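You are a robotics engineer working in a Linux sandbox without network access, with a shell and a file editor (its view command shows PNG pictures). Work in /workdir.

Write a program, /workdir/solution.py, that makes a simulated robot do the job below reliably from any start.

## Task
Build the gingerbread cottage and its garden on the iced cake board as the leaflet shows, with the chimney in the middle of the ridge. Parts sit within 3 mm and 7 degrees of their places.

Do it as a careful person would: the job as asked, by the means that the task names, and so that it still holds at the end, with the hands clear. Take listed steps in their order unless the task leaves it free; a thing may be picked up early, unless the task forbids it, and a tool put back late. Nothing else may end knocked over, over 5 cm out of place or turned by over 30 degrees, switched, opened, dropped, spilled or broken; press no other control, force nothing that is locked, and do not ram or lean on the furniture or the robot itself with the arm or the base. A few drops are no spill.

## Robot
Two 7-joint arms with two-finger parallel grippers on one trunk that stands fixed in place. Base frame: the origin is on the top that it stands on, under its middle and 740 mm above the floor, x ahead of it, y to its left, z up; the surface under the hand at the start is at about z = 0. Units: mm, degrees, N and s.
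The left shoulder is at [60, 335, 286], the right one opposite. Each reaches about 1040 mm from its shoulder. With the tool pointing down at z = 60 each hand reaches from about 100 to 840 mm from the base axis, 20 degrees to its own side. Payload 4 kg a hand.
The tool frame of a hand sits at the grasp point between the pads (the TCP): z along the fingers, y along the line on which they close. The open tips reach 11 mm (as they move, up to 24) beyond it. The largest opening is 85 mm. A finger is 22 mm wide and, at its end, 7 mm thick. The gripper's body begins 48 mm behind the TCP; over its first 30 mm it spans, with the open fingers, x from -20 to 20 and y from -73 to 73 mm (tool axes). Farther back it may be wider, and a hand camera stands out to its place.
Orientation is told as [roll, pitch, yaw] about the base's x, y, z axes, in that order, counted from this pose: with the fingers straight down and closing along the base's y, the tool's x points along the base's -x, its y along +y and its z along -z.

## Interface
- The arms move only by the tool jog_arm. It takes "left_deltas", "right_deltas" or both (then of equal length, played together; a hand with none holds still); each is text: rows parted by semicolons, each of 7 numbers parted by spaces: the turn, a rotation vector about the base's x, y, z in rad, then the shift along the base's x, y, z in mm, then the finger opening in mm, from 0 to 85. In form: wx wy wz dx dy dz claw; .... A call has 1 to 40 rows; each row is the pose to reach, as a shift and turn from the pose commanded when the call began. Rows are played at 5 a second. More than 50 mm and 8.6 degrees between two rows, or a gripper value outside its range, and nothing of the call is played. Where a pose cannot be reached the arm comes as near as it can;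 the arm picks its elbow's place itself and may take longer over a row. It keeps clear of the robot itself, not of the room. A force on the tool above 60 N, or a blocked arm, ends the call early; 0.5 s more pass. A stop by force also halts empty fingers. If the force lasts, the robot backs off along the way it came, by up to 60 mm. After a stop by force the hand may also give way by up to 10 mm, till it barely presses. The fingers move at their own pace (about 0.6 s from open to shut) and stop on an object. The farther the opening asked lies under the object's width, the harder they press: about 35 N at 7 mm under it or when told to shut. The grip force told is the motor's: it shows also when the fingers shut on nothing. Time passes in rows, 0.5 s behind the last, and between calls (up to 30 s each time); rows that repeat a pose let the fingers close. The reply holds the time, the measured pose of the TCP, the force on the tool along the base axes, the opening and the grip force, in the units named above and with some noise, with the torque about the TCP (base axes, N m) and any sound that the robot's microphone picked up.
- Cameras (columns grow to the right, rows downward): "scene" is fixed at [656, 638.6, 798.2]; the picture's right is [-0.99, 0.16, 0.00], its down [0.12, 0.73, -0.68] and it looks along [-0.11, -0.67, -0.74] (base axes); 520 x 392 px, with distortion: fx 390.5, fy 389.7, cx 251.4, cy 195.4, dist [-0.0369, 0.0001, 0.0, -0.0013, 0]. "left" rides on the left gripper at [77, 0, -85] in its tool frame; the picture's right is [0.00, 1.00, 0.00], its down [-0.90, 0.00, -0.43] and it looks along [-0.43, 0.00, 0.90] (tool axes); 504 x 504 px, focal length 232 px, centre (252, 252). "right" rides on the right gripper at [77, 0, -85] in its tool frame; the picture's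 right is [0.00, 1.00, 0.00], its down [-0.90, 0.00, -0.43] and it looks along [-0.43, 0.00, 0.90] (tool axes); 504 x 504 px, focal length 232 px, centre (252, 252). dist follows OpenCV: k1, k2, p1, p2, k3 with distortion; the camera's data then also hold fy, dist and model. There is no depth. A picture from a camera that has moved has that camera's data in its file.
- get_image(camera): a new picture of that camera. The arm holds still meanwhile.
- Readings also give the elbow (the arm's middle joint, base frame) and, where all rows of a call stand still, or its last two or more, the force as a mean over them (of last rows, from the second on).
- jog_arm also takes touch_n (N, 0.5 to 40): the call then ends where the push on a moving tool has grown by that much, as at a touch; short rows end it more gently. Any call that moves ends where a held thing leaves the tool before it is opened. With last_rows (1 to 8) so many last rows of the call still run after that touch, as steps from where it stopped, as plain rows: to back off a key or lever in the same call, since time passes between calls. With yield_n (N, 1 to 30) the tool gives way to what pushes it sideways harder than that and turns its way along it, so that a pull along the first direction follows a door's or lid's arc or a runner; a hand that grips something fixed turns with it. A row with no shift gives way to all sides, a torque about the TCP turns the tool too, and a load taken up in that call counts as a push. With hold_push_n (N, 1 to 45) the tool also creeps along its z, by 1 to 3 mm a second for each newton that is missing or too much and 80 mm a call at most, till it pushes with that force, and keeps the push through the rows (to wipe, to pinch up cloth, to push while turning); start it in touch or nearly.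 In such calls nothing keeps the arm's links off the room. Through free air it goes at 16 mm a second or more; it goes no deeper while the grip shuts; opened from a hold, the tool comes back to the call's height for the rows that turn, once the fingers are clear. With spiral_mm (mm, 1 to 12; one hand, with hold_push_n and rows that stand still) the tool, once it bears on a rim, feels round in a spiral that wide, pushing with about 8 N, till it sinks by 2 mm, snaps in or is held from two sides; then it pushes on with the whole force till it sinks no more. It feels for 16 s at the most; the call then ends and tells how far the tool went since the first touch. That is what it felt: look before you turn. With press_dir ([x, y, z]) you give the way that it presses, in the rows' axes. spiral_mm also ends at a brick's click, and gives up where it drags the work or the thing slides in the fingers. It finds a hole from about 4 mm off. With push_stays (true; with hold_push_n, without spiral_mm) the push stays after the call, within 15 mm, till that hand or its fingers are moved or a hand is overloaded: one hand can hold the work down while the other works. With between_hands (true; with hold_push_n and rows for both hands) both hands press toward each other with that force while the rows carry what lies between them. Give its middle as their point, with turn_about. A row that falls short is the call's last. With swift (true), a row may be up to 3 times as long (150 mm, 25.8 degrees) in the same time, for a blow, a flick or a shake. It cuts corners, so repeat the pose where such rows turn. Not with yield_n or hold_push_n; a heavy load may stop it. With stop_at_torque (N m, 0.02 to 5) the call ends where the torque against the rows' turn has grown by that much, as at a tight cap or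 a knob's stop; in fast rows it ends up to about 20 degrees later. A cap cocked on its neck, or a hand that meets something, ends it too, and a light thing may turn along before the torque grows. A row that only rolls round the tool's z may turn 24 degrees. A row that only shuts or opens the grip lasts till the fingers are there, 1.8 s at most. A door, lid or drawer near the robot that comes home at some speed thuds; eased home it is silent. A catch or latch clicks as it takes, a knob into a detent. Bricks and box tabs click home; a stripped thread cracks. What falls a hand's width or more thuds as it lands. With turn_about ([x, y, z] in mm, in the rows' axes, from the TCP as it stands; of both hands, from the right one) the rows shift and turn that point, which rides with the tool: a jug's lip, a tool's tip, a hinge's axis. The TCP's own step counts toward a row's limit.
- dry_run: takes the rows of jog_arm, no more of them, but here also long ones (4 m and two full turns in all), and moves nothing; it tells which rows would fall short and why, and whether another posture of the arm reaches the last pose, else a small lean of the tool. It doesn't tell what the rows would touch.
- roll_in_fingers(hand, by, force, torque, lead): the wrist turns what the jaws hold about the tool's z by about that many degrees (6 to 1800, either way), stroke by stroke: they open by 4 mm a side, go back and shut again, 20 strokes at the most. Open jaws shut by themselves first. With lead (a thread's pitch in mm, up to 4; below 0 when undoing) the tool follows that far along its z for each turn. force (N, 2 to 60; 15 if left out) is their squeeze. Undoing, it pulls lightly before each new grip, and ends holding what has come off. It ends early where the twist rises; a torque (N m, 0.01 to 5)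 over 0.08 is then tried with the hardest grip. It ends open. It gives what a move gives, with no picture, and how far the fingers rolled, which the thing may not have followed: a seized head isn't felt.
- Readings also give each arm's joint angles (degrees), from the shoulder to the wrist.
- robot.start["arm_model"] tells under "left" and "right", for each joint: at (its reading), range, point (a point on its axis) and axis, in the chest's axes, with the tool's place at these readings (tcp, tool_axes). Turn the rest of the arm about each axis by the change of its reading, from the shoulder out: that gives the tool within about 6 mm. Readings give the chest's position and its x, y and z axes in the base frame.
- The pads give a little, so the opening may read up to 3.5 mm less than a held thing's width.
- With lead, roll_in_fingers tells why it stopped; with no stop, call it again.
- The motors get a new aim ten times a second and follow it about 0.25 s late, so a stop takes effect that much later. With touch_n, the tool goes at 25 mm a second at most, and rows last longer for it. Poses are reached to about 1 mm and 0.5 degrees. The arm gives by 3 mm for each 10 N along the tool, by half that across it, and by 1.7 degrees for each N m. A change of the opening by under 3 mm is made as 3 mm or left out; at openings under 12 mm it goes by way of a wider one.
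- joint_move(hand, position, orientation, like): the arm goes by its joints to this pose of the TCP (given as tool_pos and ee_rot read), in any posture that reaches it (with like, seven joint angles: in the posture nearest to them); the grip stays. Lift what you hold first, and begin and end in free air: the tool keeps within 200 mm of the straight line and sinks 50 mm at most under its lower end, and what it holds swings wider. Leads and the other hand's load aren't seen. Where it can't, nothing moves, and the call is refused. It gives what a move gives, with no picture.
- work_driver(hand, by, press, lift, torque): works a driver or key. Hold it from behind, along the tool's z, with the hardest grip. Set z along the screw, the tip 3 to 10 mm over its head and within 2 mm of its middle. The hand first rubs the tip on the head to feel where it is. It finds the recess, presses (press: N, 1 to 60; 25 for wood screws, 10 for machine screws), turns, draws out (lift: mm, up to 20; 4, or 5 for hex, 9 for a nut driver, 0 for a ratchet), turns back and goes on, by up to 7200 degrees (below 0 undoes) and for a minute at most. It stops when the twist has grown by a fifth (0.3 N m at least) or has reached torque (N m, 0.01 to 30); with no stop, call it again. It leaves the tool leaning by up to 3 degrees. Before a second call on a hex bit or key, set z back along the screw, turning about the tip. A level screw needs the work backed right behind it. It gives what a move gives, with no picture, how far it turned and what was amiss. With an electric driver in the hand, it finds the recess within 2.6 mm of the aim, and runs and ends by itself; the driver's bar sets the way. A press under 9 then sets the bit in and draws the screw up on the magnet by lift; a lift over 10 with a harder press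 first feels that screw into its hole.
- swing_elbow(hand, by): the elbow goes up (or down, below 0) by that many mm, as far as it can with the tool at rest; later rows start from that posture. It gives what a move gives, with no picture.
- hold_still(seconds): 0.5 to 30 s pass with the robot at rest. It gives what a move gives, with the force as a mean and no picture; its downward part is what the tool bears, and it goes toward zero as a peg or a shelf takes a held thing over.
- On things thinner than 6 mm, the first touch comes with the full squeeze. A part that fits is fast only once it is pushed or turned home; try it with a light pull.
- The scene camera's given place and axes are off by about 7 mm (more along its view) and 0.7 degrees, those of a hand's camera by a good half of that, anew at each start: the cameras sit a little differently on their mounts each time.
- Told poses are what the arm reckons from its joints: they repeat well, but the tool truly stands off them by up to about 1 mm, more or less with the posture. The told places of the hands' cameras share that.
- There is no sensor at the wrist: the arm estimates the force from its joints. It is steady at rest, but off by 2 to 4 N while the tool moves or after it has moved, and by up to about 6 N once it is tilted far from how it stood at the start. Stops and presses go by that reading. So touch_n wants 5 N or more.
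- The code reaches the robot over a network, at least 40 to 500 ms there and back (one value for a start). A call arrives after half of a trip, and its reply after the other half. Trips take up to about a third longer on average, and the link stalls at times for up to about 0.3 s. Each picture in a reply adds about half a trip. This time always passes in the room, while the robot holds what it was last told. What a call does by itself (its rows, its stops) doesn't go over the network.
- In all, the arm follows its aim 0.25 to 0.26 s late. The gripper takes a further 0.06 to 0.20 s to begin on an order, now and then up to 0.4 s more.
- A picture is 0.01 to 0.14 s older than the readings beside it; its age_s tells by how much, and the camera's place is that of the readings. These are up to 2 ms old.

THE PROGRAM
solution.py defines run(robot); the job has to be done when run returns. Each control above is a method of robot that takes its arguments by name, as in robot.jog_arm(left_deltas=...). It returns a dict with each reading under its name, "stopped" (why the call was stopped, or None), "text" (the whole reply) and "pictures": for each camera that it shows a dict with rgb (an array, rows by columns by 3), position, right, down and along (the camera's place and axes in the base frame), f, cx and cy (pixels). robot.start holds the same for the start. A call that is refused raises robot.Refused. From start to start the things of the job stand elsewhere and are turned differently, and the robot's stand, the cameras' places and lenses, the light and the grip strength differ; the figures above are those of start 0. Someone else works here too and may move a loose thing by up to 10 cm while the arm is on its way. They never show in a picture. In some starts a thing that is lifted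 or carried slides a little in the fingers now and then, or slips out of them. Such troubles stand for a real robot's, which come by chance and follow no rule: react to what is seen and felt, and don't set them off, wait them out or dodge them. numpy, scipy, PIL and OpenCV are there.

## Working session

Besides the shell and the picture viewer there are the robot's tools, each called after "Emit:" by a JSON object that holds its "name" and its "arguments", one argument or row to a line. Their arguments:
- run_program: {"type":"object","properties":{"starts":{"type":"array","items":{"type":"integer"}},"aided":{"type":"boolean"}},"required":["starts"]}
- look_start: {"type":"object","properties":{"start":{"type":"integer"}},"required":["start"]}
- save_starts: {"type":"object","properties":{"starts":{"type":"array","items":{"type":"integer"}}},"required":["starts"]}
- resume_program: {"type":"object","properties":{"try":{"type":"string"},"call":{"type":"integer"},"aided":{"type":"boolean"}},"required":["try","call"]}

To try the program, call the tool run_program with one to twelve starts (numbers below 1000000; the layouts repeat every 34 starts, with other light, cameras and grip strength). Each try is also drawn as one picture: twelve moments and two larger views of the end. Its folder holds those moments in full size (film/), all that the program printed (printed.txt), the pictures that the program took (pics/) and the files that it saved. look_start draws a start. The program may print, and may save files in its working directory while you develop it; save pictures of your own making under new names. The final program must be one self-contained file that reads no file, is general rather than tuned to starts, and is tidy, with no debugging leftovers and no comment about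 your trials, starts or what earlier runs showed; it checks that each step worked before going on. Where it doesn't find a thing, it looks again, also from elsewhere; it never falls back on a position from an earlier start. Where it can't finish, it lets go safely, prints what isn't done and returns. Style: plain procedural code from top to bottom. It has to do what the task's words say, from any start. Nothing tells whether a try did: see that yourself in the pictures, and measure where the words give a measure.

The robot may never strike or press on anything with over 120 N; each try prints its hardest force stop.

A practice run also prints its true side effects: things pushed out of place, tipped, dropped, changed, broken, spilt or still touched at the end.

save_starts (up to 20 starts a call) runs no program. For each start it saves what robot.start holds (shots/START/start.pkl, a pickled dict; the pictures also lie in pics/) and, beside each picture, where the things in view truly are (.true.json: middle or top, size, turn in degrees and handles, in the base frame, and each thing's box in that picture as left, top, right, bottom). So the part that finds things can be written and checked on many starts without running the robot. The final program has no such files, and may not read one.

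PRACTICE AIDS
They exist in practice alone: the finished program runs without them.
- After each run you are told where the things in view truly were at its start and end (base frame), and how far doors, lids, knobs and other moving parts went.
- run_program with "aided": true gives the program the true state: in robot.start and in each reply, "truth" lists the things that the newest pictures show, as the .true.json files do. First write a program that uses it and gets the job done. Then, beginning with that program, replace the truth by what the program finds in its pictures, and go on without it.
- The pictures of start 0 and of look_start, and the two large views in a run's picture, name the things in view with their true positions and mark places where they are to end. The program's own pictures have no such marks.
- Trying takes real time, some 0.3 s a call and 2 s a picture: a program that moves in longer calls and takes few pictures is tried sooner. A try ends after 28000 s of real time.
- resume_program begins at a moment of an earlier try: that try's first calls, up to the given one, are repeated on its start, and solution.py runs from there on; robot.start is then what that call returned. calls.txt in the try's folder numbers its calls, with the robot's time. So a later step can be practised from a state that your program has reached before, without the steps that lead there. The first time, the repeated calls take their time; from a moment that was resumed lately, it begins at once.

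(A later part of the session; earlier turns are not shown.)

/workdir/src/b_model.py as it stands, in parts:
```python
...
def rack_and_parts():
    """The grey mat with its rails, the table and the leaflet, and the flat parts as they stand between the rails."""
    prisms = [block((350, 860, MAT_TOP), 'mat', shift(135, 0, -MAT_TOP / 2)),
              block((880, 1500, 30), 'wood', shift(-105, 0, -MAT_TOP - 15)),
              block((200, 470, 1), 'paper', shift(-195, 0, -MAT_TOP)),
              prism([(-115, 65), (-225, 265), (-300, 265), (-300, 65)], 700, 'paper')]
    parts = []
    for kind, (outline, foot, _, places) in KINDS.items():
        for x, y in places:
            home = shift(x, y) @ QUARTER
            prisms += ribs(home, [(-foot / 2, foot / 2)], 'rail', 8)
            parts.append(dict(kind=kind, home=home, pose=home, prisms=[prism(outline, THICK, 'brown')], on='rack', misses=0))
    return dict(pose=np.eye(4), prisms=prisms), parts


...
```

```bash
cd /workdir && cat src/e_find.py src/f_plan.py
```

```text
# ---------------------------------------------------------------- finding things

def look(job, camera):
    """A new view. The pose of the camera's hand, and of what it holds, is taken from it."""
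    picture = job['robot'].get_image(camera=camera)['pictures'][camera]
    view = view_of(picture, job[camera]['correction'], job[camera]['gains']) if camera in HANDS else view_of(picture)
    if camera in HANDS:
        job[camera]['aim'] = view['told'] @ inv(job[camera]['mount'])
    for hand in HANDS:
        view['hands'].append(dict(pose=job[hand]['aim'], prisms=gripper_prisms(job['reply'][hand + '_finger_gap'] + 1)))
        for part in held_by(job, hand):
            part['pose'] = job[hand]['aim'] @ part['held']
    return view


def all_but(job, bodies):
    return [body for body in [job['rack'], job['board']] + job['parts'] if not any(body is other for other in bodies)]


def group(job, base):
    """The board or the rack with the parts that stand in it."""
    return [job[base]] + [part for part in job['parts'] if part['on'] == base]


def level(job, base):
    """Takes out the small tilt and lift that fits leave in the board or the rack."""
    pose = job[base]['pose']
    flat = shift(pose[0, 3], pose[1, 3], BOARD_TOP if base == 'board' else MAT_TOP) @ turn(Z, heading(pose))
    move(group(job, base), flat @ inv(pose))


def seek(job, base, views, span=None):
    """The change of pose that brings the board or the rack to where its colours show, anywhere or within a span."""
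    last = job[base]['pose']
    bodies = [dict(body, pose=inv(last) @ body['pose']) for body in group(job, base)]
    if span:
        yaws = heading(last) + np.arange(-span // 4, span // 4 + 1)
        return search(views, bodies, last[:3, 3], (span, span), yaws, 2) @ inv(last)
    return search(views, bodies, (475, 0, last[2, 3]), (325, 500), range(0, 360, 2), 4) @ inv(last)


def locate(job, base, view, slack=(3, 3, 0.8, 0.25, 0.25, 1)):
    """Fits the board or the rack to a hand's view, also if it has been moved, and tells whether it is there."""
    level(job, base)
    bodies = group(job, base)
    others = all_but(job, bodies)
    change, match = fit(view, bodies, others, job[base]['pose'], slack, (5, 3, 2, 2))
    if match < 0.65:
        jump = seek(job, base, [view], 120)
        elsewhere = [dict(body, pose=jump @ body['pose']) for body in bodies]
        rest, better = fit(view, elsewhere, others, elsewhere[0]['pose'], slack, (7, 5, 3, 2, 2))
        if better > match + 0.1:
            change, match = rest @ jump, better
    if match > 0.47:
        move(bodies, change)
    return match > 0.47


def calibrate(job, hand):
    """Finds how the camera sits on the hand, from views of the board with the hand turned four ways, and its colour cast."""
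    side, loose, sightings = HANDS[hand], (6, 6, 4, 1, 1, 2), []
    for x, y, yaw in [(30, 80, 55), (-50, 70, 140), (0, 0, 220), (-20, 20, 295)] * 4:
        middle = job['board']['pose'][:2, 3]
        travel(job, hand, shift(middle[0] + x, middle[1] + side * y, 150) @ turn(Z, side * yaw) @ DOWN)
        view = look(job, hand)
        if not locate(job, 'board', view, loose):
            move(group(job, 'board'), seek(job, 'board', [view, look(job, 'scene')]))
            continue
        sightings = sightings[-3:] + [(view['told'], inv(view['pose']) @ job['board']['pose'], tool_pose(job['reply'], hand))]
        level(job, 'board')

        def misses(values):
            board = job['board']['pose'] @ shift(*values[6:8]) @ turn(Z, values[8])
            errors = [untwist(inv(board) @ told @ twist(values[:6]) @ seen) * (1, 1, 1, 1.5, 1.5, 3) for told, seen, _ in sightings]
            return np.r_[np.ravel(errors), values[:6] * (0.08, 0.08, 0.08, 0.6, 0.6, 0.6)]

        best = least_squares(misses, np.zeros(9))
        if len(sightings) == 4 and abs(best.fun).max() < 1.8:
            grey = mat_grey(view, colours_due(view, scenery(job)))
            job[hand].update(correction=twist(best.x[:6]), gains=grey.mean() / grey)
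            job[hand]['mount'][:3, 3] = np.mean([(inv(tool) @ told)[:3, 3] for told, _, tool in sightings], axis=0)
            move(group(job, 'board'), shift(*apply(job['board']['pose'], np.r_[best.x[6:8], 0]) - job['board']['pose'][:3, 3]))
            return
    raise RuntimeError('the cake board could not be seen steadily')


def middle_of(part):
    """The pose of a part's middle."""
    dots = dots_of([dict(part, pose=np.eye(4))])
    return part['pose'] @ shift(*(dots.min(0) + dots.max(0)) / 2)


def refit(job, part, view, frame, slack, span=10):
    """Fits one part by itself, also if it has slid in the frame's xz plane, and tells whether it is there."""
    others = all_but(job, [part])
    change, match = fit(view, [part], others, frame, slack, (6, 4, 2.5, 2))
    jump, gain = scan(view, dict(part, pose=change @ part['pose']), others, change @ frame, span)
    if gain > 4:
        jump = jump @ change
        rest, better = fit(view, [dict(part, pose=jump @ part['pose'])], others, jump @ frame, np.maximum(slack, (1.5, 0, 1.5, 0, 1.5, 0)))
        if better > match - 0.05:
            change, match = rest @ jump, better
    if match > 0.45:
        move([part], change)
    return match > 0.45


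def overhead(job, hand, point):
    """An upright pose of the tool at a point, with the camera towards the middle where the arm does that with ease."""
    tools = [shift(*point) @ turn(Z, heading(job['rack']['pose']) + HANDS[hand] * yaw) @ DOWN for yaw in (90, 135, 180, 45)]
    return max(tools, key=lambda tool: min(room_at(job, hand, tool), 10))


def vantages(job, hand, part, tool):
    """Free places round a pose of the tool, or over the loose chimney, by how well they show how the part stands."""
    arm, ranked = job[hand], []
    if part['on'] == 'table':
        tool = overhead(job, hand, middle_of(part)[:3, 3] + 90 * Z)
    for x, y, z in np.stack(np.meshgrid((0, 45, -45), (40, -40, 80, -80), (0, 45)), -1).reshape(-1, 3):
        spot = shift(*apply(turn(Z, heading(tool)), (x, y, z))) @ tool
        if room_at(job, hand, spot) < 2 or clearance(carried(job, hand), [spot], scenery(job), 22) < 21:
            continue
        view = dict(arm['lens'], pose=spot @ arm['mount'] @ arm['correction'], hands=[dict(carried(job, hand)[0], pose=spot)])
        points, normals, contrast = outline_points(view, [part], all_but(job, [part]))
        rows = slopes(view, middle_of(part), points, normals) * np.where(contrast[:, 3:] > 0, 0.3, 1.0)
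        doubt = np.sqrt(np.diag(inv(rows.T @ rows + np.eye(6) / 9)))
        ranked.append((doubt @ (1.5, 1, 1, 0.5, 1, 0.7) + norm((x, y, z)) / 400, spot))
    return [spot for _, spot in sorted(ranked, key=lambda entry: entry[0])] or [shift(z=45) @ tool]


def beyond_mat(job, spot):
    return distance([dict(job['rack'], prisms=job['rack']['prisms'][:1])], np.array([[spot[0], spot[1], MAT_TOP / 2]]), 500)


def resting_poses(job, spot):
    """The poses in which the chimney can stand or lie with its middle over a spot."""
    floor = 0.0 if beyond_mat(job, spot) else MAT_TOP
    return [shift(spot[0], spot[1], floor + height) @ turn(Z, yaw) @ rest @ shift(z=-20)
            for rest, height, turns in ((np.eye(4), 20, 180), (turn(Y, 88.4), 15.6, 360), (turn(X, 88.4), 11.6, 360))
            for yaw in range(0, turns, 12)]


def spot_chimney(job, view, likeness=1.3):
    """Looks on the free table and mat for colours of the chimney and tells whether it is there."""
    chimney, eye = job['chimney'], view['pose'][:3, 3]
    others = all_but(job, [chimney])
    colours = colours_due(view, others)
    free = cv2.erode(np.isin(colours, ('wood', 'mat')).astype(np.uint8), np.ones((3, 3)))
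    free = cv2.resize(free, view['rgb'].shape[1::-1], interpolation=cv2.INTER_NEAREST)
    brown, snow = colour_mask(view, 'brown'), np.clip((view['rgb'][..., 2] / mat_grey(view, colours)[2] - 1.2) / 0.3, 0, 1)
    odd = cv2.morphologyEx(free * (np.maximum(brown, snow) > 0.5), cv2.MORPH_OPEN, np.ones((5, 5)))
    evidence = np.dstack([2 * brown - 1, np.where(free, 2 * snow - 1, -2 * brown)]).astype(np.float32)
    found = []
    for stats, pixel in list(zip(*cv2.connectedComponentsWithStats(odd)[2:]))[1:]:
        ray = rays(view, [pixel])[0]
        depth = (25 - eye[2]) / ray[2]
        scale, spot = view['focal'][0] / depth, eye + depth * ray
        if not 150 < stats[4] / scale ** 2 < 5000 or beyond_mat(job, spot) > 160:
            continue
        for slip in (20, 5):
            pose, share = overlay_best(view, evidence, resting_poses(job, spot), scale, slip)
            spot = apply(pose, (0, 0, 20))
        if share > 0.45:
            change, match = fit(view, [dict(chimney, pose=pose)], others, shift(*spot), (3, 3, 1, 0.7, 0.7, 6), (4, 3, 2, 2))
            found += [(share + match, change @ pose)] if share + match > likeness else []
    if found:
        pose = max(found, key=lambda entry: entry[0])[1]
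        chimney['pose'] = min((pose, pose @ HALF), key=lambda alike: apart(alike, chimney['pose'])[1])
    return bool(found)


def overlay_best(view, evidence, poses, scale, slip):
    """Of the chimney's poses, each shifted by up to slip, the one that covers its colours best, and how well."""
    spot, eye = apply(poses[0], (0, 0, 20)), view['pose'][:3, 3]
    half, margin = int(45 * scale), int(slip * scale) + 1
    middle = np.rint(project(view, spot)[0])
    window = cv2.merge([cv2.getRectSubPix(layer, (2 * (half + margin) + 1,) * 2, tuple(middle)) for layer in cv2.split(evidence)])
    pixels = middle + np.stack(np.meshgrid(*[np.arange(-half, half + 1)] * 2), -1)
    directions, best = rays(view, pixels.reshape(-1, 2)), (-np.inf, poses[0], 0.0)
    for pose in poses:
        colours = cast([dict(pose=pose, prisms=CHIMNEY)], eye, directions)[2].reshape(pixels.shape[:2])
        pattern = np.dstack([colours == 'brown', colours == 'snow']).astype(np.float32)
        _, score, _, corner = cv2.minMaxLoc(cv2.matchTemplate(window, pattern, cv2.TM_CCORR))
        if score > best[0]:
            height = apply(pose, (0, 0, 20))[2] - eye[2]
            a, b = (ray * height / ray[2] for ray in rays(view, [middle, middle + corner - margin]))
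            best = (score, shift(*(b - a)) @ pose, score / max(pattern.sum(), 1))
    return best[1:]


def examine(job, hand, part, spot):
    """Looks at a resting part from a spot and tells whether it is there."""
    travel(job, hand, spot)
    view = look(job, hand)
    if part['on'] == 'table':
        locate(job, 'rack', view)
        return spot_chimney(job, view)
    slack = (2, 1, 0.3, 1.5, 0.5, 0.7) if part['on'] == 'rack' else (1.5, 1, 1, 3, 1, 1)
    return locate(job, part['on'], view) and refit(job, part, view, part['pose'], slack)


def survey(job):
    """Looks over the table from one place after another, and closely at whatever may be the chimney."""
    chimney = job['chimney']
    for x, y in [(x, y) for x in (130, 230, 30) for y in (330, 140, 480, -330, -140, -480)]:
        hand = 'left' if y > 0 else 'right'
        tool = overhead(job, hand, apply(job['rack']['pose'], (x, y, 220)))
        if room_at(job, hand, tool) < 2:
            continue
        travel(job, hand, tool)
        view = look(job, hand)
        locate(job, 'board', view)
        if locate(job, 'rack', view) and spot_chimney(job, view, 0.85):
            chimney['on'] = 'table'
            if examine(job, hand, chimney, vantages(job, hand, chimney, tool)[0]):
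                return
            chimney['on'] = 'lost'
    raise RuntimeError('the chimney could not be found')


# ---------------------------------------------------------------- choosing a hand and a grip

def grips_of(part):
    """The ways to hold a part: the tool's pose in the part's frame, the width between the pads and a cost."""
    kind, ways = part['kind'], []
    if kind == 'chimney':
        ways += [(yaw, tilt, height, 32 if yaw % 180 else 24, (3 if yaw % 180 else 0) + (height - 27) / 2)
                 for yaw in (0, 90, 180, 270) for tilt in (0, 20, -20) for height in (27, 37)]
        ways += [(yaw, tilt, 31, 32 if yaw % 180 else 24, 0)
                 for yaw in (0, 90, 180, 270) for tilt in (35, -35, 45, -45, 55, -55, 70, -70, 90, -90)]
    else:
        ways += [(yaw, tilt, KINDS[kind][2] + 9 + abs(tilt) / 9, THICK, 0)
                 for yaw in (0, 180) for tilt in (0, 12, -12, 24, -24, 36, -36)]
    if kind == 'cat':
        ways += [(yaw, tilt, 44, 26, 0) for yaw in (90, 270) for tilt in (0, 15, -15)]
    return [(shift(z=height) @ turn(Z, yaw) @ turn(Y, tilt) @ shift(z=14.5 if abs(tilt) < 30 or width == THICK else 20) @ DOWN,
             width, cost + abs(tilt) / 4) for yaw, tilt, height, width, cost in ways]


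def goals_of(kind, place):
    """The poses on the board at which a part may be let go, each with a cost."""
    if kind == 'roof slab':
        return [(on_roof(np.sign(place[0, 3]), lean), (33 - lean) / 1.5) for lean in (33, 25, 17)]
    return [(place, 0.0), (place @ HALF, 0.0)]


def heights_of(kind):
    """How far above its place a part hangs clear, and at which heights it has just entered what guides it."""
    if 'gable' in kind:
        return 66, 50, 21
    return {'upper tree half': (74, 58, 25), 'roof slab': (22, 6), 'chimney': (18,)}.get(kind, (16,))


def make_plan(job, parts, base, goals, heights):
    """The best way to bring one of the parts to one of the goals, which are given on the board or in the rack."""
    options = []
    for part in parts:
        for grip, width, grip_cost in grips_of(part):
            for goal, goal_cost in goals:
                take, leave = part['pose'] @ grip, job[base]['pose'] @ goal @ grip
                if max(take[2, 2], leave[2, 2]) > -0.4:
                    continue
                for hand in HANDS:
                    ends = [take, shift(z=70) @ take, leave, shift(z=heights[0] + 50) @ leave]
                    room = min(room_at(job, hand, tool) for tool in ends)
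                    rival = rest_pose(other_than(hand))[:2, 3]
                    apartness = min(norm(tool[:2, 3] - WRIST * share * tool[:2, 2] - rival) for tool in ends for share in (0, 1))
                    if room > 2 and apartness > 210:
                        cost = grip_cost + goal_cost + 60 / room + (3 if job[hand]['parked'] else 0)
                        cost += max(-HANDS[hand] * take[1, 3], 0) / 25 + 40 * max(-leave[2, 0] - 0.45, 0)
                        options.append(dict(cost=cost, hand=hand, part=part, grip=grip, width=width, base=base, goal=goal,
                                            heights=heights))
    best = None
    for option in sorted(options, key=lambda option: option['cost']):
        if best and option['cost'] > best['cost']:
            break
        hand = [dict(pose=np.eye(4), prisms=gripper_prisms(option['width'] + 7))]
        ends = [option['part']['pose'] @ option['grip'], job[base]['pose'] @ option['goal'] @ option['grip']]
        gap = clearance(hand, [shift(z=z) @ tool for tool in ends for z in (0, 25, 50)], scenery(job, option['part']), 12)
        option['cost'] += 60 / max(gap, 0.01) - 5
        if gap > 2 and (not best or option['cost'] < best['cost']):
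            best = option
    return best


def stops_for(job, part):
    """Free places in the rack's frame where a part can wait: between rails, or on the mat for the chimney."""
    if part['kind'] == 'chimney':
        lying = inv(shift(part['pose'][0, 3], part['pose'][1, 3], dots_of([part])[:, 2].min())) @ part['pose']
        stops = [shift(x, y) @ turn(Z, yaw) @ lying for x in (40, 120) for y in (370, -370) for yaw in range(0, 360, 30)]
    else:
        stops = [other['home'] @ flip for other in job['parts'] for flip in (np.eye(4), HALF)
                 if other['kind'] != 'chimney' and KINDS[other['kind']][1] >= 120]
    others = [body for body in scenery(job, part) if body is not job['rack']]
    return [stop for stop in stops if distance(others, apply(job['rack']['pose'] @ stop @ inv(part['pose']), dots_of([part])), 15) == 15]


def plan_by_way_of_rack(job, part, goals, heights):
    """A plan that sets the part down where it can be taken again for one of the goals."""
    stops = []
    for stop in stops_for(job, part):
        waiting = dict(part, pose=job['rack']['pose'] @ stop)
        later = dict(job, parts=[waiting if other is part else other for other in job['parts']])
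        plan = make_plan(later, [waiting], 'board', goals, heights)
        if plan:
            stops.append((stop, plan['cost']))
    return make_plan(job, [part], 'rack', stops, (18,))
```

```bash
cd /workdir && cat src/g_task.py
```

```text
# ---------------------------------------------------------------- taking and placing

def top_of(body):
    return dots_of([body])[:, 2].max()


def squeeze(job, hand, width):
    """Shuts the fingers just enough for a light hold, for gingerbread breaks under a full one."""
    unders = (0.5, 0.55, 0.6, 0.65, 0.7, 0.7, 0.75) if width == THICK else (0.3, 0.6, 0.9, 1.2, 1.5, 1.8, 2.2, 2.6)
    for under in unders:
        set_fingers(job, hand, width - under)
        if job['reply'][hand + '_grasp_force'] > (1.4 if under == unders[-1] else 2.2):
            return True
        set_fingers(job, hand, width + 7)
    return False


def take(job, plan):
    """Looks at the part from close by, grips it and lifts it, and tells whether that worked."""
    hand, part, grip = plan['hand'], plan['part'], plan['grip']
    job[hand]['opening'] = plan['width'] + 7
    planned = middle_of(part)
    rise = shift(z=top_of(part) + 50 - (part['pose'] @ grip)[2, 3])
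    if not any(examine(job, hand, part, spot) for spot in vantages(job, hand, part, rise @ part['pose'] @ grip)[:3]):
        part['on'] = 'lost'
        return False
    if max(apart(planned, middle_of(part))) > 7 or not travel(job, hand, rise @ part['pose'] @ grip):
        return False
    if not glide(job, hand, part['pose'] @ grip, touch_n=10) or not squeeze(job, hand, plan['width']):
        glide(job, hand, rise @ job[hand]['aim'])
        return False
    view = look(job, hand)
    if part['on'] != 'table':
        locate(job, part['on'], view)
    if part['on'] != 'board':
        part['rest'] = inv(job['rack']['pose']) @ part['pose']
    error = untwist(inv(part['pose'] @ grip) @ job[hand]['aim']) * (1, 0, 1, 0, 1, 0)
    part.update(on=hand, plan=plan, held=inv(grip @ twist(error)))
    plan['taken'] = part['held']
    glide(job, hand, shift(z=20) @ job[hand]['aim'], pace=8)
    return True


def holds(job, hand):
    return job['reply'][hand + '_grasp_force'] > 0.8


def watch(job, plan):
    """Finds the held part and the base below it in one view, and tells whether both are there."""
    hand, part = plan['hand'], plan['part']
    view = look(job, hand)
    tool = job[hand]['aim']
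    between_pads = tool @ shift(z=10) @ turn(Y, np.degrees(np.arctan2(-tool[2, 0], -tool[2, 2])))
    located = locate(job, plan['base'], view)
    seen = refit(job, part, view, between_pads, (0.7, 0.7, 0.7, 2, 0.4, 0.7))
    part['held'] = inv(tool) @ part['pose']
    if located and roofing(plan):
        for gable in gables_of(job):
            change, match = fit(view, [gable], all_but(job, [gable]), gable['pose'] @ shift(z=30), (0.4, 0.6, 0.2, 0.6, 0.2, 0.6))
            move([gable] if match > 0.45 else [], change)
    return located and seen


def roofing(plan):
    return plan['part']['kind'] == 'roof slab' and plan['base'] == 'board'


def gables_of(job):
    return [part for part in job['parts'] if 'gable' in part['kind']]


def seat_of(job, plan):
    """Where the held part is to be let go. A slab follows the gables' pegs, a little to one side after each miss."""
    seat = job[plan['base']]['pose'] @ plan['goal']
    if not roofing(plan):
        return seat
    pegs = [min(apply(inv(seat) @ gable['pose'], [(-61, 0, 58), (61, 0, 58)]), key=norm) for gable in gables_of(job)]
    return seat @ shift(np.mean(pegs, axis=0)[0] + (0, 1, -1, 0, 2, -2)[plan['part']['misses'] % 6])


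def hover(job, plan):
    """Brings the held part over its seat and tells whether it hangs there steadily."""
    hand, part = plan['hand'], plan['part']
    above = shift(z=plan['heights'][0])
    for _ in range(5):
        travel(job, hand, above @ seat_of(job, plan) @ inv(part['held']))
        if not holds(job, hand):
            return False
        if watch(job, plan) and max(apart(above @ seat_of(job, plan), part['pose'])) < 3:
            return True
    return False


def slid(plan):
    """Whether the part has moved too far in the fingers to be set in precisely."""
    x, _, z, _, tip, _ = abs(untwist(inv(plan['taken']) @ plan['part']['held']))
    return x > 2.5 or z > 3 or tip > 2 if roofing(plan) else x > 4 or z > 9 or tip > 3


def lower(job, plan):
    """Lowers the held part by stages and tells whether it went home without being pushed off its way.

    A slab that has found the pegs is drawn to the middle of its play in the last stage."""
    hand, part, base = plan['hand'], plan['part'], job[plan['base']]
    foot = [(x, 0, 0) for x in dots_of([dict(part, pose=np.eye(4))])[:, 0].max() * np.array([-0.8, 0.8])]
    stages = [shift(z=height) @ inv(base['pose']) @ seat_of(job, plan) for height in plan['heights']]
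    stages.append(shift(z=0.6 if roofing(plan) else 0.2) @ plan['goal'])
    tools = [base['pose'] @ stage @ inv(part['held']) for stage in stages]
    glide(job, hand, tools[0])
    for stage, tool in zip(stages[1:], tools[1:]):
        before = part['held']
        glide(job, hand, tool, pace=5, touch_n=9)
        if not holds(job, hand):
            return False
        watch(job, plan)
        pushed = norm(apply(part['held'], foot) - apply(before, foot), axis=1).max()
        off = norm(apply(part['pose'], foot) - apply(base['pose'] @ stage, foot), axis=1).max()
        if off > 3.2 or pushed > 1.8 and roofing(plan) and tool is tools[1]:
            part['misses'] += 1
            glide(job, hand, shift(z=tools[0][2, 3] + 5 - job[hand]['aim'][2, 3]) @ job[hand]['aim'], pace=8)
            return False
    return True


def let_go(job, plan):
    """Opens the fingers and draws them off upward. A slab is first let down on to the gables."""
    hand, part = plan['hand'], plan['part']
    loose = part['kind'] == 'chimney' and plan['base'] == 'rack'
    part.update(on='table' if loose else plan['base'], pose=job[plan['base']]['pose'] @ plan['goal'])
    if roofing(plan):
        side = np.sign(plan['goal'][0, 3])
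        edge = (0, THICK / 2, 88)
        sink = apply(job['board']['pose'] @ on_roof(side, 35), edge) - apply(part['pose'], edge)
        opening = 14 + max(norm(sink) / 4 - 1, 0)
        set_fingers(job, hand, opening)
        back = shift(*(-part['pose'][:3, 1] * (opening - THICK) / 2 + sink + 6 * part['pose'][:3, 2]))
        glide(job, hand, back @ job[hand]['aim'], pace=4)
        glide(job, hand, shift(*(25 * part['pose'][:3, 2])) @ job[hand]['aim'], pace=4)
        part['pose'] = job['board']['pose'] @ on_roof(side)
    else:
        set_fingers(job, hand, plan['width'] + 7)
    tips = job[hand]['aim'][2, 3] - 30
    glide(job, hand, shift(z=max(top_of(part) + 15 - tips, 15)) @ job[hand]['aim'], pace=10)


def put(job, plan):
    """Sets the held part in and tells whether that worked. If not, the part goes back to where it rested."""
    hand, part = plan['hand'], plan['part']
    for _ in range(3):
        if not hover(job, plan) or slid(plan):
            break
        if lower(job, plan):
            let_go(job, plan)
            return True
    if holds(job, hand):
        set_back(job, plan)
    else:
        part['on'] = 'lost'
        set_fingers(job, hand, plan['width'] + 7)
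    return False


def set_back(job, plan):
    """Sets the held part down where it rested, or else at another free place."""
    hand, part = plan['hand'], plan['part']

    def room(goal):
        tool = job['rack']['pose'] @ goal @ inv(part['held'])
        return min(room_at(job, hand, tool), clearance(carried(job, hand)[:1], [tool, shift(z=25) @ tool], scenery(job), 6))

    stops = stops_for(job, dict(part, pose=job[plan['base']]['pose'] @ plan['goal']))
    plan = dict(plan, base='rack', heights=(18,), goal=max([part['rest']] + stops, key=room))
    hover(job, plan)
    if not lower(job, plan):
        hover(job, plan)
        glide(job, hand, seat_of(job, plan) @ inv(part['held']), pace=5, touch_n=9)
    let_go(job, plan)


def stands_at(job, part, place):
    """Whether the part is at its place. It cannot have sunk into what bears it, though it may seem so."""
    found = middle_of(part)
    for flip in (np.eye(4), HALF):
        wanted = middle_of(dict(part, pose=job['board']['pose'] @ place @ flip))
        x, y, z = found[:3, 3] - wanted[:3, 3]
        if norm((x, y, max(z, 0))) < 3 and apart(found, wanted)[1] < 5:
            return True
    return False


def inspect(job, plan, place):
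    """Tells whether the part that was let go stands at its place."""
    hand, part = plan['hand'], plan['part']
    return any(examine(job, hand, part, spot) and stands_at(job, part, place) for spot in vantages(job, hand, part, job[hand]['aim'])[:3])


# ---------------------------------------------------------------- the job

def start_job(robot):
    rack, parts = rack_and_parts()
    chimney = dict(kind='chimney', pose=shift(z=-500), prisms=CHIMNEY, on='lost', misses=0)
    job = dict(robot=robot, reply=robot.start, rack=rack, parts=parts + [chimney], chimney=chimney, shoulder={},
               board=dict(pose=np.eye(4), prisms=board_prisms()))
    for hand in HANDS:
        tool, lens = tool_pose(robot.start, hand), view_of(robot.start['pictures'][hand])
        job[hand] = dict(aim=tool, opening=14.0, parked=False, lens=lens, mount=inv(tool) @ lens['told'],
                         correction=np.eye(4), gains=1.0)
        job['shoulder'][hand] = np.add(robot.start['chest position'], robot.start['arm_model'][hand]['point'][1])
    return job


def find_things(job):
    """Finds the board and the rack, and how the cameras sit on the hands."""
    views = [view_of(picture) for picture in job['robot'].start['pictures'].values()]
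    for hand in HANDS:
        park(job, hand)
    views.append(look(job, 'scene'))
    for base in ('board', 'rack'):
        level(job, base)
        move(group(job, base), seek(job, base, views))
    for hand in ('right', 'left'):
        calibrate(job, hand)
    travel(job, 'left', job['rack']['pose'] @ shift(130, 200, 200) @ QUARTER @ DOWN)
    view = look(job, 'left')
    move(group(job, 'rack'), seek(job, 'rack', [view], 30))
    if not locate(job, 'rack', view):
        raise RuntimeError('the parts could not be found')


def build(job, kind, place):
    """Does one step of the leaflet, with new tries where it fails."""
    parts = [part for part in job['parts'] if part['kind'] == kind and part['on'] != 'board']
    goals, heights = goals_of(kind, place), heights_of(kind)
    for _ in range(10):
        if kind == 'chimney' and parts[0]['on'] == 'lost':
            survey(job)
        if any(part['on'] == 'lost' for part in parts):
            break
        plan = make_plan(job, parts, 'board', goals, heights) or plan_by_way_of_rack(job, parts[0], goals, heights)
        if not plan:
            break
        parts = [plan['part']]
        if take(job, plan) and put(job, plan) and plan['base'] == 'board' and inspect(job, plan, place):
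            return
    raise RuntimeError('the %s is not in its place' % kind)


def run(robot):
    job, steps = start_job(robot), list(STEPS)
    try:
        find_things(job)
        while steps:
            build(job, *steps[0])
            steps.pop(0)
    except (RuntimeError, robot.Refused) as trouble:
        print('Stopped: %s. Not in place: %s.' % (trouble, ', '.join(kind for kind, _ in steps)))
    for hand in HANDS:
        for part in held_by(job, hand):
            set_back(job, part['plan'])
        park(job, hand)
```

```bash
cd /workdir && sed -i 's/block((880, 1500, 30)/block((880, 1150, 30)/' src/b_model.py && ./build.sh && cat src/z_dev.py && cat check.py && cat brief.py && ls runs | tail -30
```

```text
1282 solution.py


# ================================================================ DEV HARNESS
import pickle, time, traceback, sys
LOG = open('log.txt', 'w')
REC = dict(views=[], fits=[], truth=[], calls=[])
DEV = dict(job=None, calls=0, t0=time.time())
np.set_printoptions(precision=2, suppress=True, linewidth=200)
def say(*a):
    print(DEV['calls'], *a, file=LOG, flush=True)
def nm(b):
    return b.get('kind') or ('board' if b['prisms'] is DEV['job']['board']['prisms'] else 'rack')
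def true_of(part):
    T = [t for t in DEV.get('truth', []) if part['kind'].split()[-1] in t['name'] and part['kind'].split()[0] in t['name']]
    c = middle_of(part)[:3, 3]
    if not T: return 'unseen'
    t = min(T, key=lambda t: norm(t['centre'] - c))
    e = (t['centre'] - c) @ part['pose'][:3, :3]
    return 'true-est %s yaw %.0f tilt %s' % (e.round(1), (t['yaw'] - heading(part['pose']) + 90) % 180 - 90, t['tilt'])
class Proxy:
    def __init__(s, r): s.r = r; s.start = r.start; s.Refused = r.Refused
    def __getattr__(s, n):
        def f(**k):
            DEV['calls'] += 1
            try: r = getattr(s.r, n)(**k)
            except s.r.Refused as e:
                say('REFUSED', n, e); raise
            REC['calls'].append((DEV['calls'], n, {a: b for a, b in r.items() if a not in ('pictures', 'truth', 'text')}))
            if 'truth' in r:
                DEV['truth'] = r['truth']; REC['truth'].append((DEV['calls'], r['truth']))
            if r.get('stopped'): say('  STOPPED', n, r['stopped'], r.get('left_force'), r.get('right_force'))
            if r.get('heard'): say('  HEARD', r['heard'])
            if n == 'joint_move':
                h = k['hand']; say('  swing', h, 'like', np.round(k['like']), 'got', np.round(np.subtract(r[h + '_joint angles'], k['like'])), 'ODD' if abs(np.subtract(r[h + '_joint angles'], k['like'])).max() > 30 else '')
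            if n == 'jog_arm':
                for h in HANDS:
                    j = r[h + '_joint angles']
                    if h + '_deltas' in k and (j[1] < 6 or max(abs(j[0]), abs(j[2]), abs(j[4]), abs(j[6])) > 170 or abs(j[5]) > 115): say('  JOINTS', h, j)
                    if h + '_deltas' in k and DEV['job'] and any(p['on'] == h for p in DEV['job']['parts']) and r[h + '_grasp_force'] < 1.5: say('  LOWGRIP', r[h + '_grasp_force'], r[h + '_finger_gap'])
            return r
        return f
def hook(name, show):
    f = globals()[name]
    def g(*a, **k):
        r = f(*a, **k); show(r, *a, **k); return r
    globals()[name] = g
def slim(b): return {k: v for k, v in b.items() if k not in ('prisms', 'plan')} | dict(name=nm(b))
def on_look(v, job, cam):
    v['id'] = len(REC['views'])
    REC['views'].append(dict(call=DEV['calls'], cam=cam, view={k: x for k, x in v.items() if k not in ('hues', 'hands')}, tools={h: job[h]['aim'] for h in HANDS},
        gaps={h: job['reply'][h + '_finger_gap'] for h in HANDS}, bodies=[slim(b) for b in [job['rack'], job['board']] + job['parts']], truth=DEV.get('truth')))
def on_fit(r, view, bodies, others, frame, slack, reaches=None):
    REC['fits'].append(dict(view=view.get('id'), bodies=[slim(b) for b in bodies], others=[slim(b) for b in others], frame=frame, slack=slack, reaches=reaches, change=r[0], match=r[1]))
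    b = bodies[0]
    say('  fit', len(REC['fits']) - 1, 'v', view.get('id'), nm(b), 'm %.2f' % r[1], untwist(inv(frame) @ r[0] @ frame), true_of(dict(b, pose=r[0] @ b['pose'])) if 'kind' in b else '')
def on_plan(r, job, parts, base, goals, heights):
    if job is DEV['job']: say('PLAN', parts[0]['kind'], r and (r['hand'], base, 'tilt %.0f w %s cost %.0f' % (np.degrees(np.arccos(-r['grip'][2, 2])), r['width'], r['cost'])), 't', job['reply']['t'], 'real %.0f' % (time.time() - DEV['t0']))
def on_watch(r, job, plan):
    p = plan['part']
    say('  watch', r, 'slid', untwist(inv(plan['taken']) @ p['held']), 'off', untwist(inv(seat_of(job, plan)) @ p['pose']), 'aside %.1f' % (inv(job[plan['base']]['pose'] @ plan['goal']) @ seat_of(job, plan))[0, 3], true_of(p), 'F', job['reply'][plan['hand'] + '_grasp_force'])
def on_stands(r, job, part, place):
    e = [untwist(inv(middle_of(dict(part, pose=job['board']['pose'] @ place @ f))) @ middle_of(part)) for f in (np.eye(4), HALF)]
    say('  stands', r, min(e, key=norm), true_of(part))
hook('start_job', lambda j, r: DEV.update(job=j))
hook('look', on_look); hook('fit', on_fit); hook('make_plan', on_plan); hook('watch', on_watch); hook('stands_at', on_stands)
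hook('scan', lambda r, v, p, o, f, s: r[1] > 2 and say('  SCAN', p['kind'], 'gain %.1f' % r[1], untwist(inv(f) @ r[0] @ f)[[0, 2, 4]]))
hook('search', lambda r, *a, **k: say('  SEARCH', r[:2, 3], round(heading(r))))
hook('calibrate', lambda r, job, h: say('CALIB', h, untwist(job[h]['correction']), job[h]['gains']))
hook('spot_chimney', lambda r, job, v, *a: say('  spot', 'yes' if r else 'no', middle_of(job['chimney'])[:3, 3], true_of(job['chimney']) if r else ''))
hook('squeeze', lambda r, job, h, w: say('  squeeze', r, round(job[h]['opening'], 2), job['reply'][h + '_finger_gap'], job['reply'][h + '_grasp_force']))
for _n in ('take', 'put', 'hover', 'lower', 'inspect', 'set_back'):
    hook(_n, lambda r, *a, _n=_n: say(' ' + _n.upper(), r))
real_run = run
def run(robot):
    try: real_run(Proxy(robot))
    except Exception: say(traceback.format_exc())
    finally:
        say('END real %.0f' % (time.time() - DEV['t0']))
        for c in ('scene', 'left', 'right'):
            r = robot.get_image(camera=c)
            if 'truth' in r: REC['truth'].append((-1, r['truth']))
        pickle.dump(REC, open('rec.pkl', 'wb'))
"""End-state check of tries against the truth that the harness recorded."""
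import sys,pickle,numpy as np,re,glob
sys.path.insert(0,'/workdir')
from dev import load
G=load();shift,turn,apply,inv,Z=(G[k] for k in('shift','turn','apply','inv','Z'))
def centre(kind):
    pr=G['CHIMNEY'] if kind=='chimney' else [G['prism'](G['KINDS'][kind][0],7.,'brown')]
    d=G['dots_of']([dict(pose=np.eye(4),prisms=pr)]);return (d.min(0)+d.max(0))/2
def same(kind,name): return kind.split()[-1] in name and kind.split()[0] in name
def judge(T):
    b=[t for t in T if 'board' in t['name']][0];B=shift(*b['centre'][:2],23)@turn(Z,b['yaw']);out=[]
    for kind,place in G['STEPS']:
        P=B@place;c=apply(P,centre(kind));C=[t for t in T if same(kind,t['name'])]
        if not C: out.append((kind,None,None,None));continue
        t=min(C,key=lambda t:np.linalg.norm(t['centre']-c))
        out.append((kind,np.linalg.norm(t['centre']-c),(t['yaw']-G['heading'](P)+90)%180-90,abs(t.get('tilt',0)-(45 if 'slab' in kind else 0)) if 'tilt' in t else 0))
    return out
def show(o):
    bad=[f"{k}: unseen" if d is None else f"{k}: {d:.1f}mm yaw {y:.0f} tilt {t}" for k,d,y,t in o if d is None or d>2.6 or abs(y)>5 or t>5]
    ok=[x for x in o if x[1] is not None]
    return ('BAD '+'; '.join(bad) if bad else 'OK')+'  | worst %.1f mm (%s), yaw %.0f, tilt %.0f'%(max(x[1] for x in ok),max(ok,key=lambda x:x[1])[0],max(abs(x[2]) for x in ok),max(x[3] for x in ok))
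if __name__=='__main__':
  for run in sys.argv[1:]:
    R=pickle.load(open(run+'/rec.pkl','rb'))
    L=[T for c,T in R['truth'] if c==-1]
    T=list({(t['name'],tuple(t['centre'])):t for X in L for t in X}.values())
    print(run,show(judge(T)) if T else 'no truth',open(run+'/log.txt').read().strip().split('\n')[-1])
"""Shows only the notable lines of a try's log."""
import sys,re,numpy as np
for run in sys.argv[1:]:
    print('==',run);plan=None
    for l in open(run+'/log.txt'):
        l=l.rstrip();show=False
        if 'PLAN' in l: plan=l;continue
        if re.search('STOPPED|HEARD|JOINTS|LOWGRIP|REFUSED|False|Error|Traceback|File|NOTE|SCAN|SET_BACK|ODD',l): show=True
        m=re.search(r'true-est \[([^\]]*)\]',l)
        if m and np.abs(np.array(m.group(1).split(),float)).max()>2.4: show=True
        m=re.search(r' m ([\d.]+) ',l)
        if m and float(m.group(1))<0.6: show=True
        if show:
            if plan: print(plan[:110]);plan=None
            print(re.sub(r' +',' ',l)[:170])
013_start4
013_start5
013_start7
014_start1
014_start8
015_start11
015_start12
015_start13
015_start14
015_start15
015_start16
015_start17
015_start18
015_start19
015_start6
015_start8
015_start9
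016_start13
016_start16
016_start8
017_start1
017_start17
017_start20
017_start22
017_start24
017_start28
017_start29
017_start30
017_start8
017_start9
```

```bash
cd /workdir && cat tmp/t_hold2.py; cat tmp/t_chim3.py
```

```text
"""replays the held-part estimate through each carry with old and new code"""
import sys,glob;sys.path.insert(0,'/workdir')
from dev import *
import numpy as np
np.set_printoptions(precision=1,suppress=True,linewidth=200)
Gs=[load(sorted(glob.glob('tmp/src_v3/[a-y]_*.py'))),load()];inv=np.linalg.inv;norm=np.linalg.norm
E=[]
for run in sys.argv[1:]:
    R=recload(run);done=set();held=[None,None];last=None
    for k,F in enumerate(R['fits']):
        b=F['bodies'][0]
        if b.get('on') not in ('left','right') or F['view'] in done: continue
        done.add(F['view']);V=R['views'][F['view']];tool=V['tools'][b['on']]
        T=[t for t in V['truth'] or [] if b['name'].split()[-1] in t['name'] and b['name'].split()[0] in t['name']]
        if not T: continue
        if last!=F['view']-1: held=[inv(tool)@b['pose']]*2
        last=F['view'];out=[]
        for n,G in enumerate(Gs):
            v=review(G,R,F['view']);part=rebody(G,b);part['pose']=tool@held[n];others=[rebody(G,o) for o in F['others']]
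            job=dict(rack=others[0],board=others[1],parts=others[2:]+[part])
            ok=G['refit'](job,part,v,F['frame'],F['slack']);held[n]=inv(tool)@part['pose']
            c=G['middle_of'](part)[:3,3];t=min(T,key=lambda t:norm(t['centre']-c))
            out.append((ok,(t['centre']-c)@part['pose'][:3,:3]))
        E.append([o[1] for o in out])
        if max(abs(o[1][[0,2]]).max() for o in out)>2.3 or not out[1][0]: print(run[5:],k,b['name'],*[f'{o[0]} {o[1]}' for o in out],sep=' | ',flush=True)
print(len(E),np.sqrt(np.mean(np.square(E),0)).round(2).tolist())
"""replays chimney spotting with balanced colours on all views where it rests on the table"""
import sys,glob;sys.path.insert(0,'/workdir')
from dev import *
G=load();globals().update(G);np.set_printoptions(precision=1,suppress=True,linewidth=200)
for run in sys.argv[1:]:
    R=recload(run);gains={};out=[]
    for i,V in enumerate(R['views']):
        if V['cam']!='scene' and i<12:
            v=review(G,R,i);g=mat_grey(v,colours_due(v,[rebody(G,b) for b in V['bodies']]));gains[V['cam']]=g.mean()/g
    ids=[i for i,V in enumerate(R['views']) if V['cam']!='scene' and sum(b.get('on')=='board' for b in V['bodies'])==6 and not any(b.get('on') in HANDS for b in V['bodies'])][1:9]
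    for i in ids:
        V=R['views'][i];V['view']['rgb']=np.clip(V['view']['rgb']*gains[V['cam']],0,255).astype(np.uint8)
        v=review(G,R,i);B=[rebody(G,b) for b in V['bodies'] if b['name']!='chimney']
        ch=dict(kind='chimney',pose=shift(z=-500),prisms=CHIMNEY,on='lost');job=dict(rack=B[0],board=B[1],parts=B[2:]+[ch],chimney=ch)
        T=[t for c,X in R['truth'] if 0<c<=V['call'] for t in X if 'chim' in t['name']]
        if not T: continue
        C=np.array(T[-1]['centre']);p,d=project(v,C);vis=d>0 and within(v,p,15) and cast(B+v['hands'],v['pose'][:3,3],rays(v,[p]))[0][0]>d
        locate(job,'rack',v);ok=spot_chimney(job,v);e=norm(middle_of(ch)[:3,3]-C)
        if not ok: ok=spot_chimney(job,v,0.85) and 'rough';e=norm(middle_of(ch)[:3,3]-C)
        out.append(f"{i}{'v' if vis else ''}:"+('-' if not ok else ('~' if ok=='rough' else '')+'%.0f'%e))
    print(run[5:],*out,flush=True)
```

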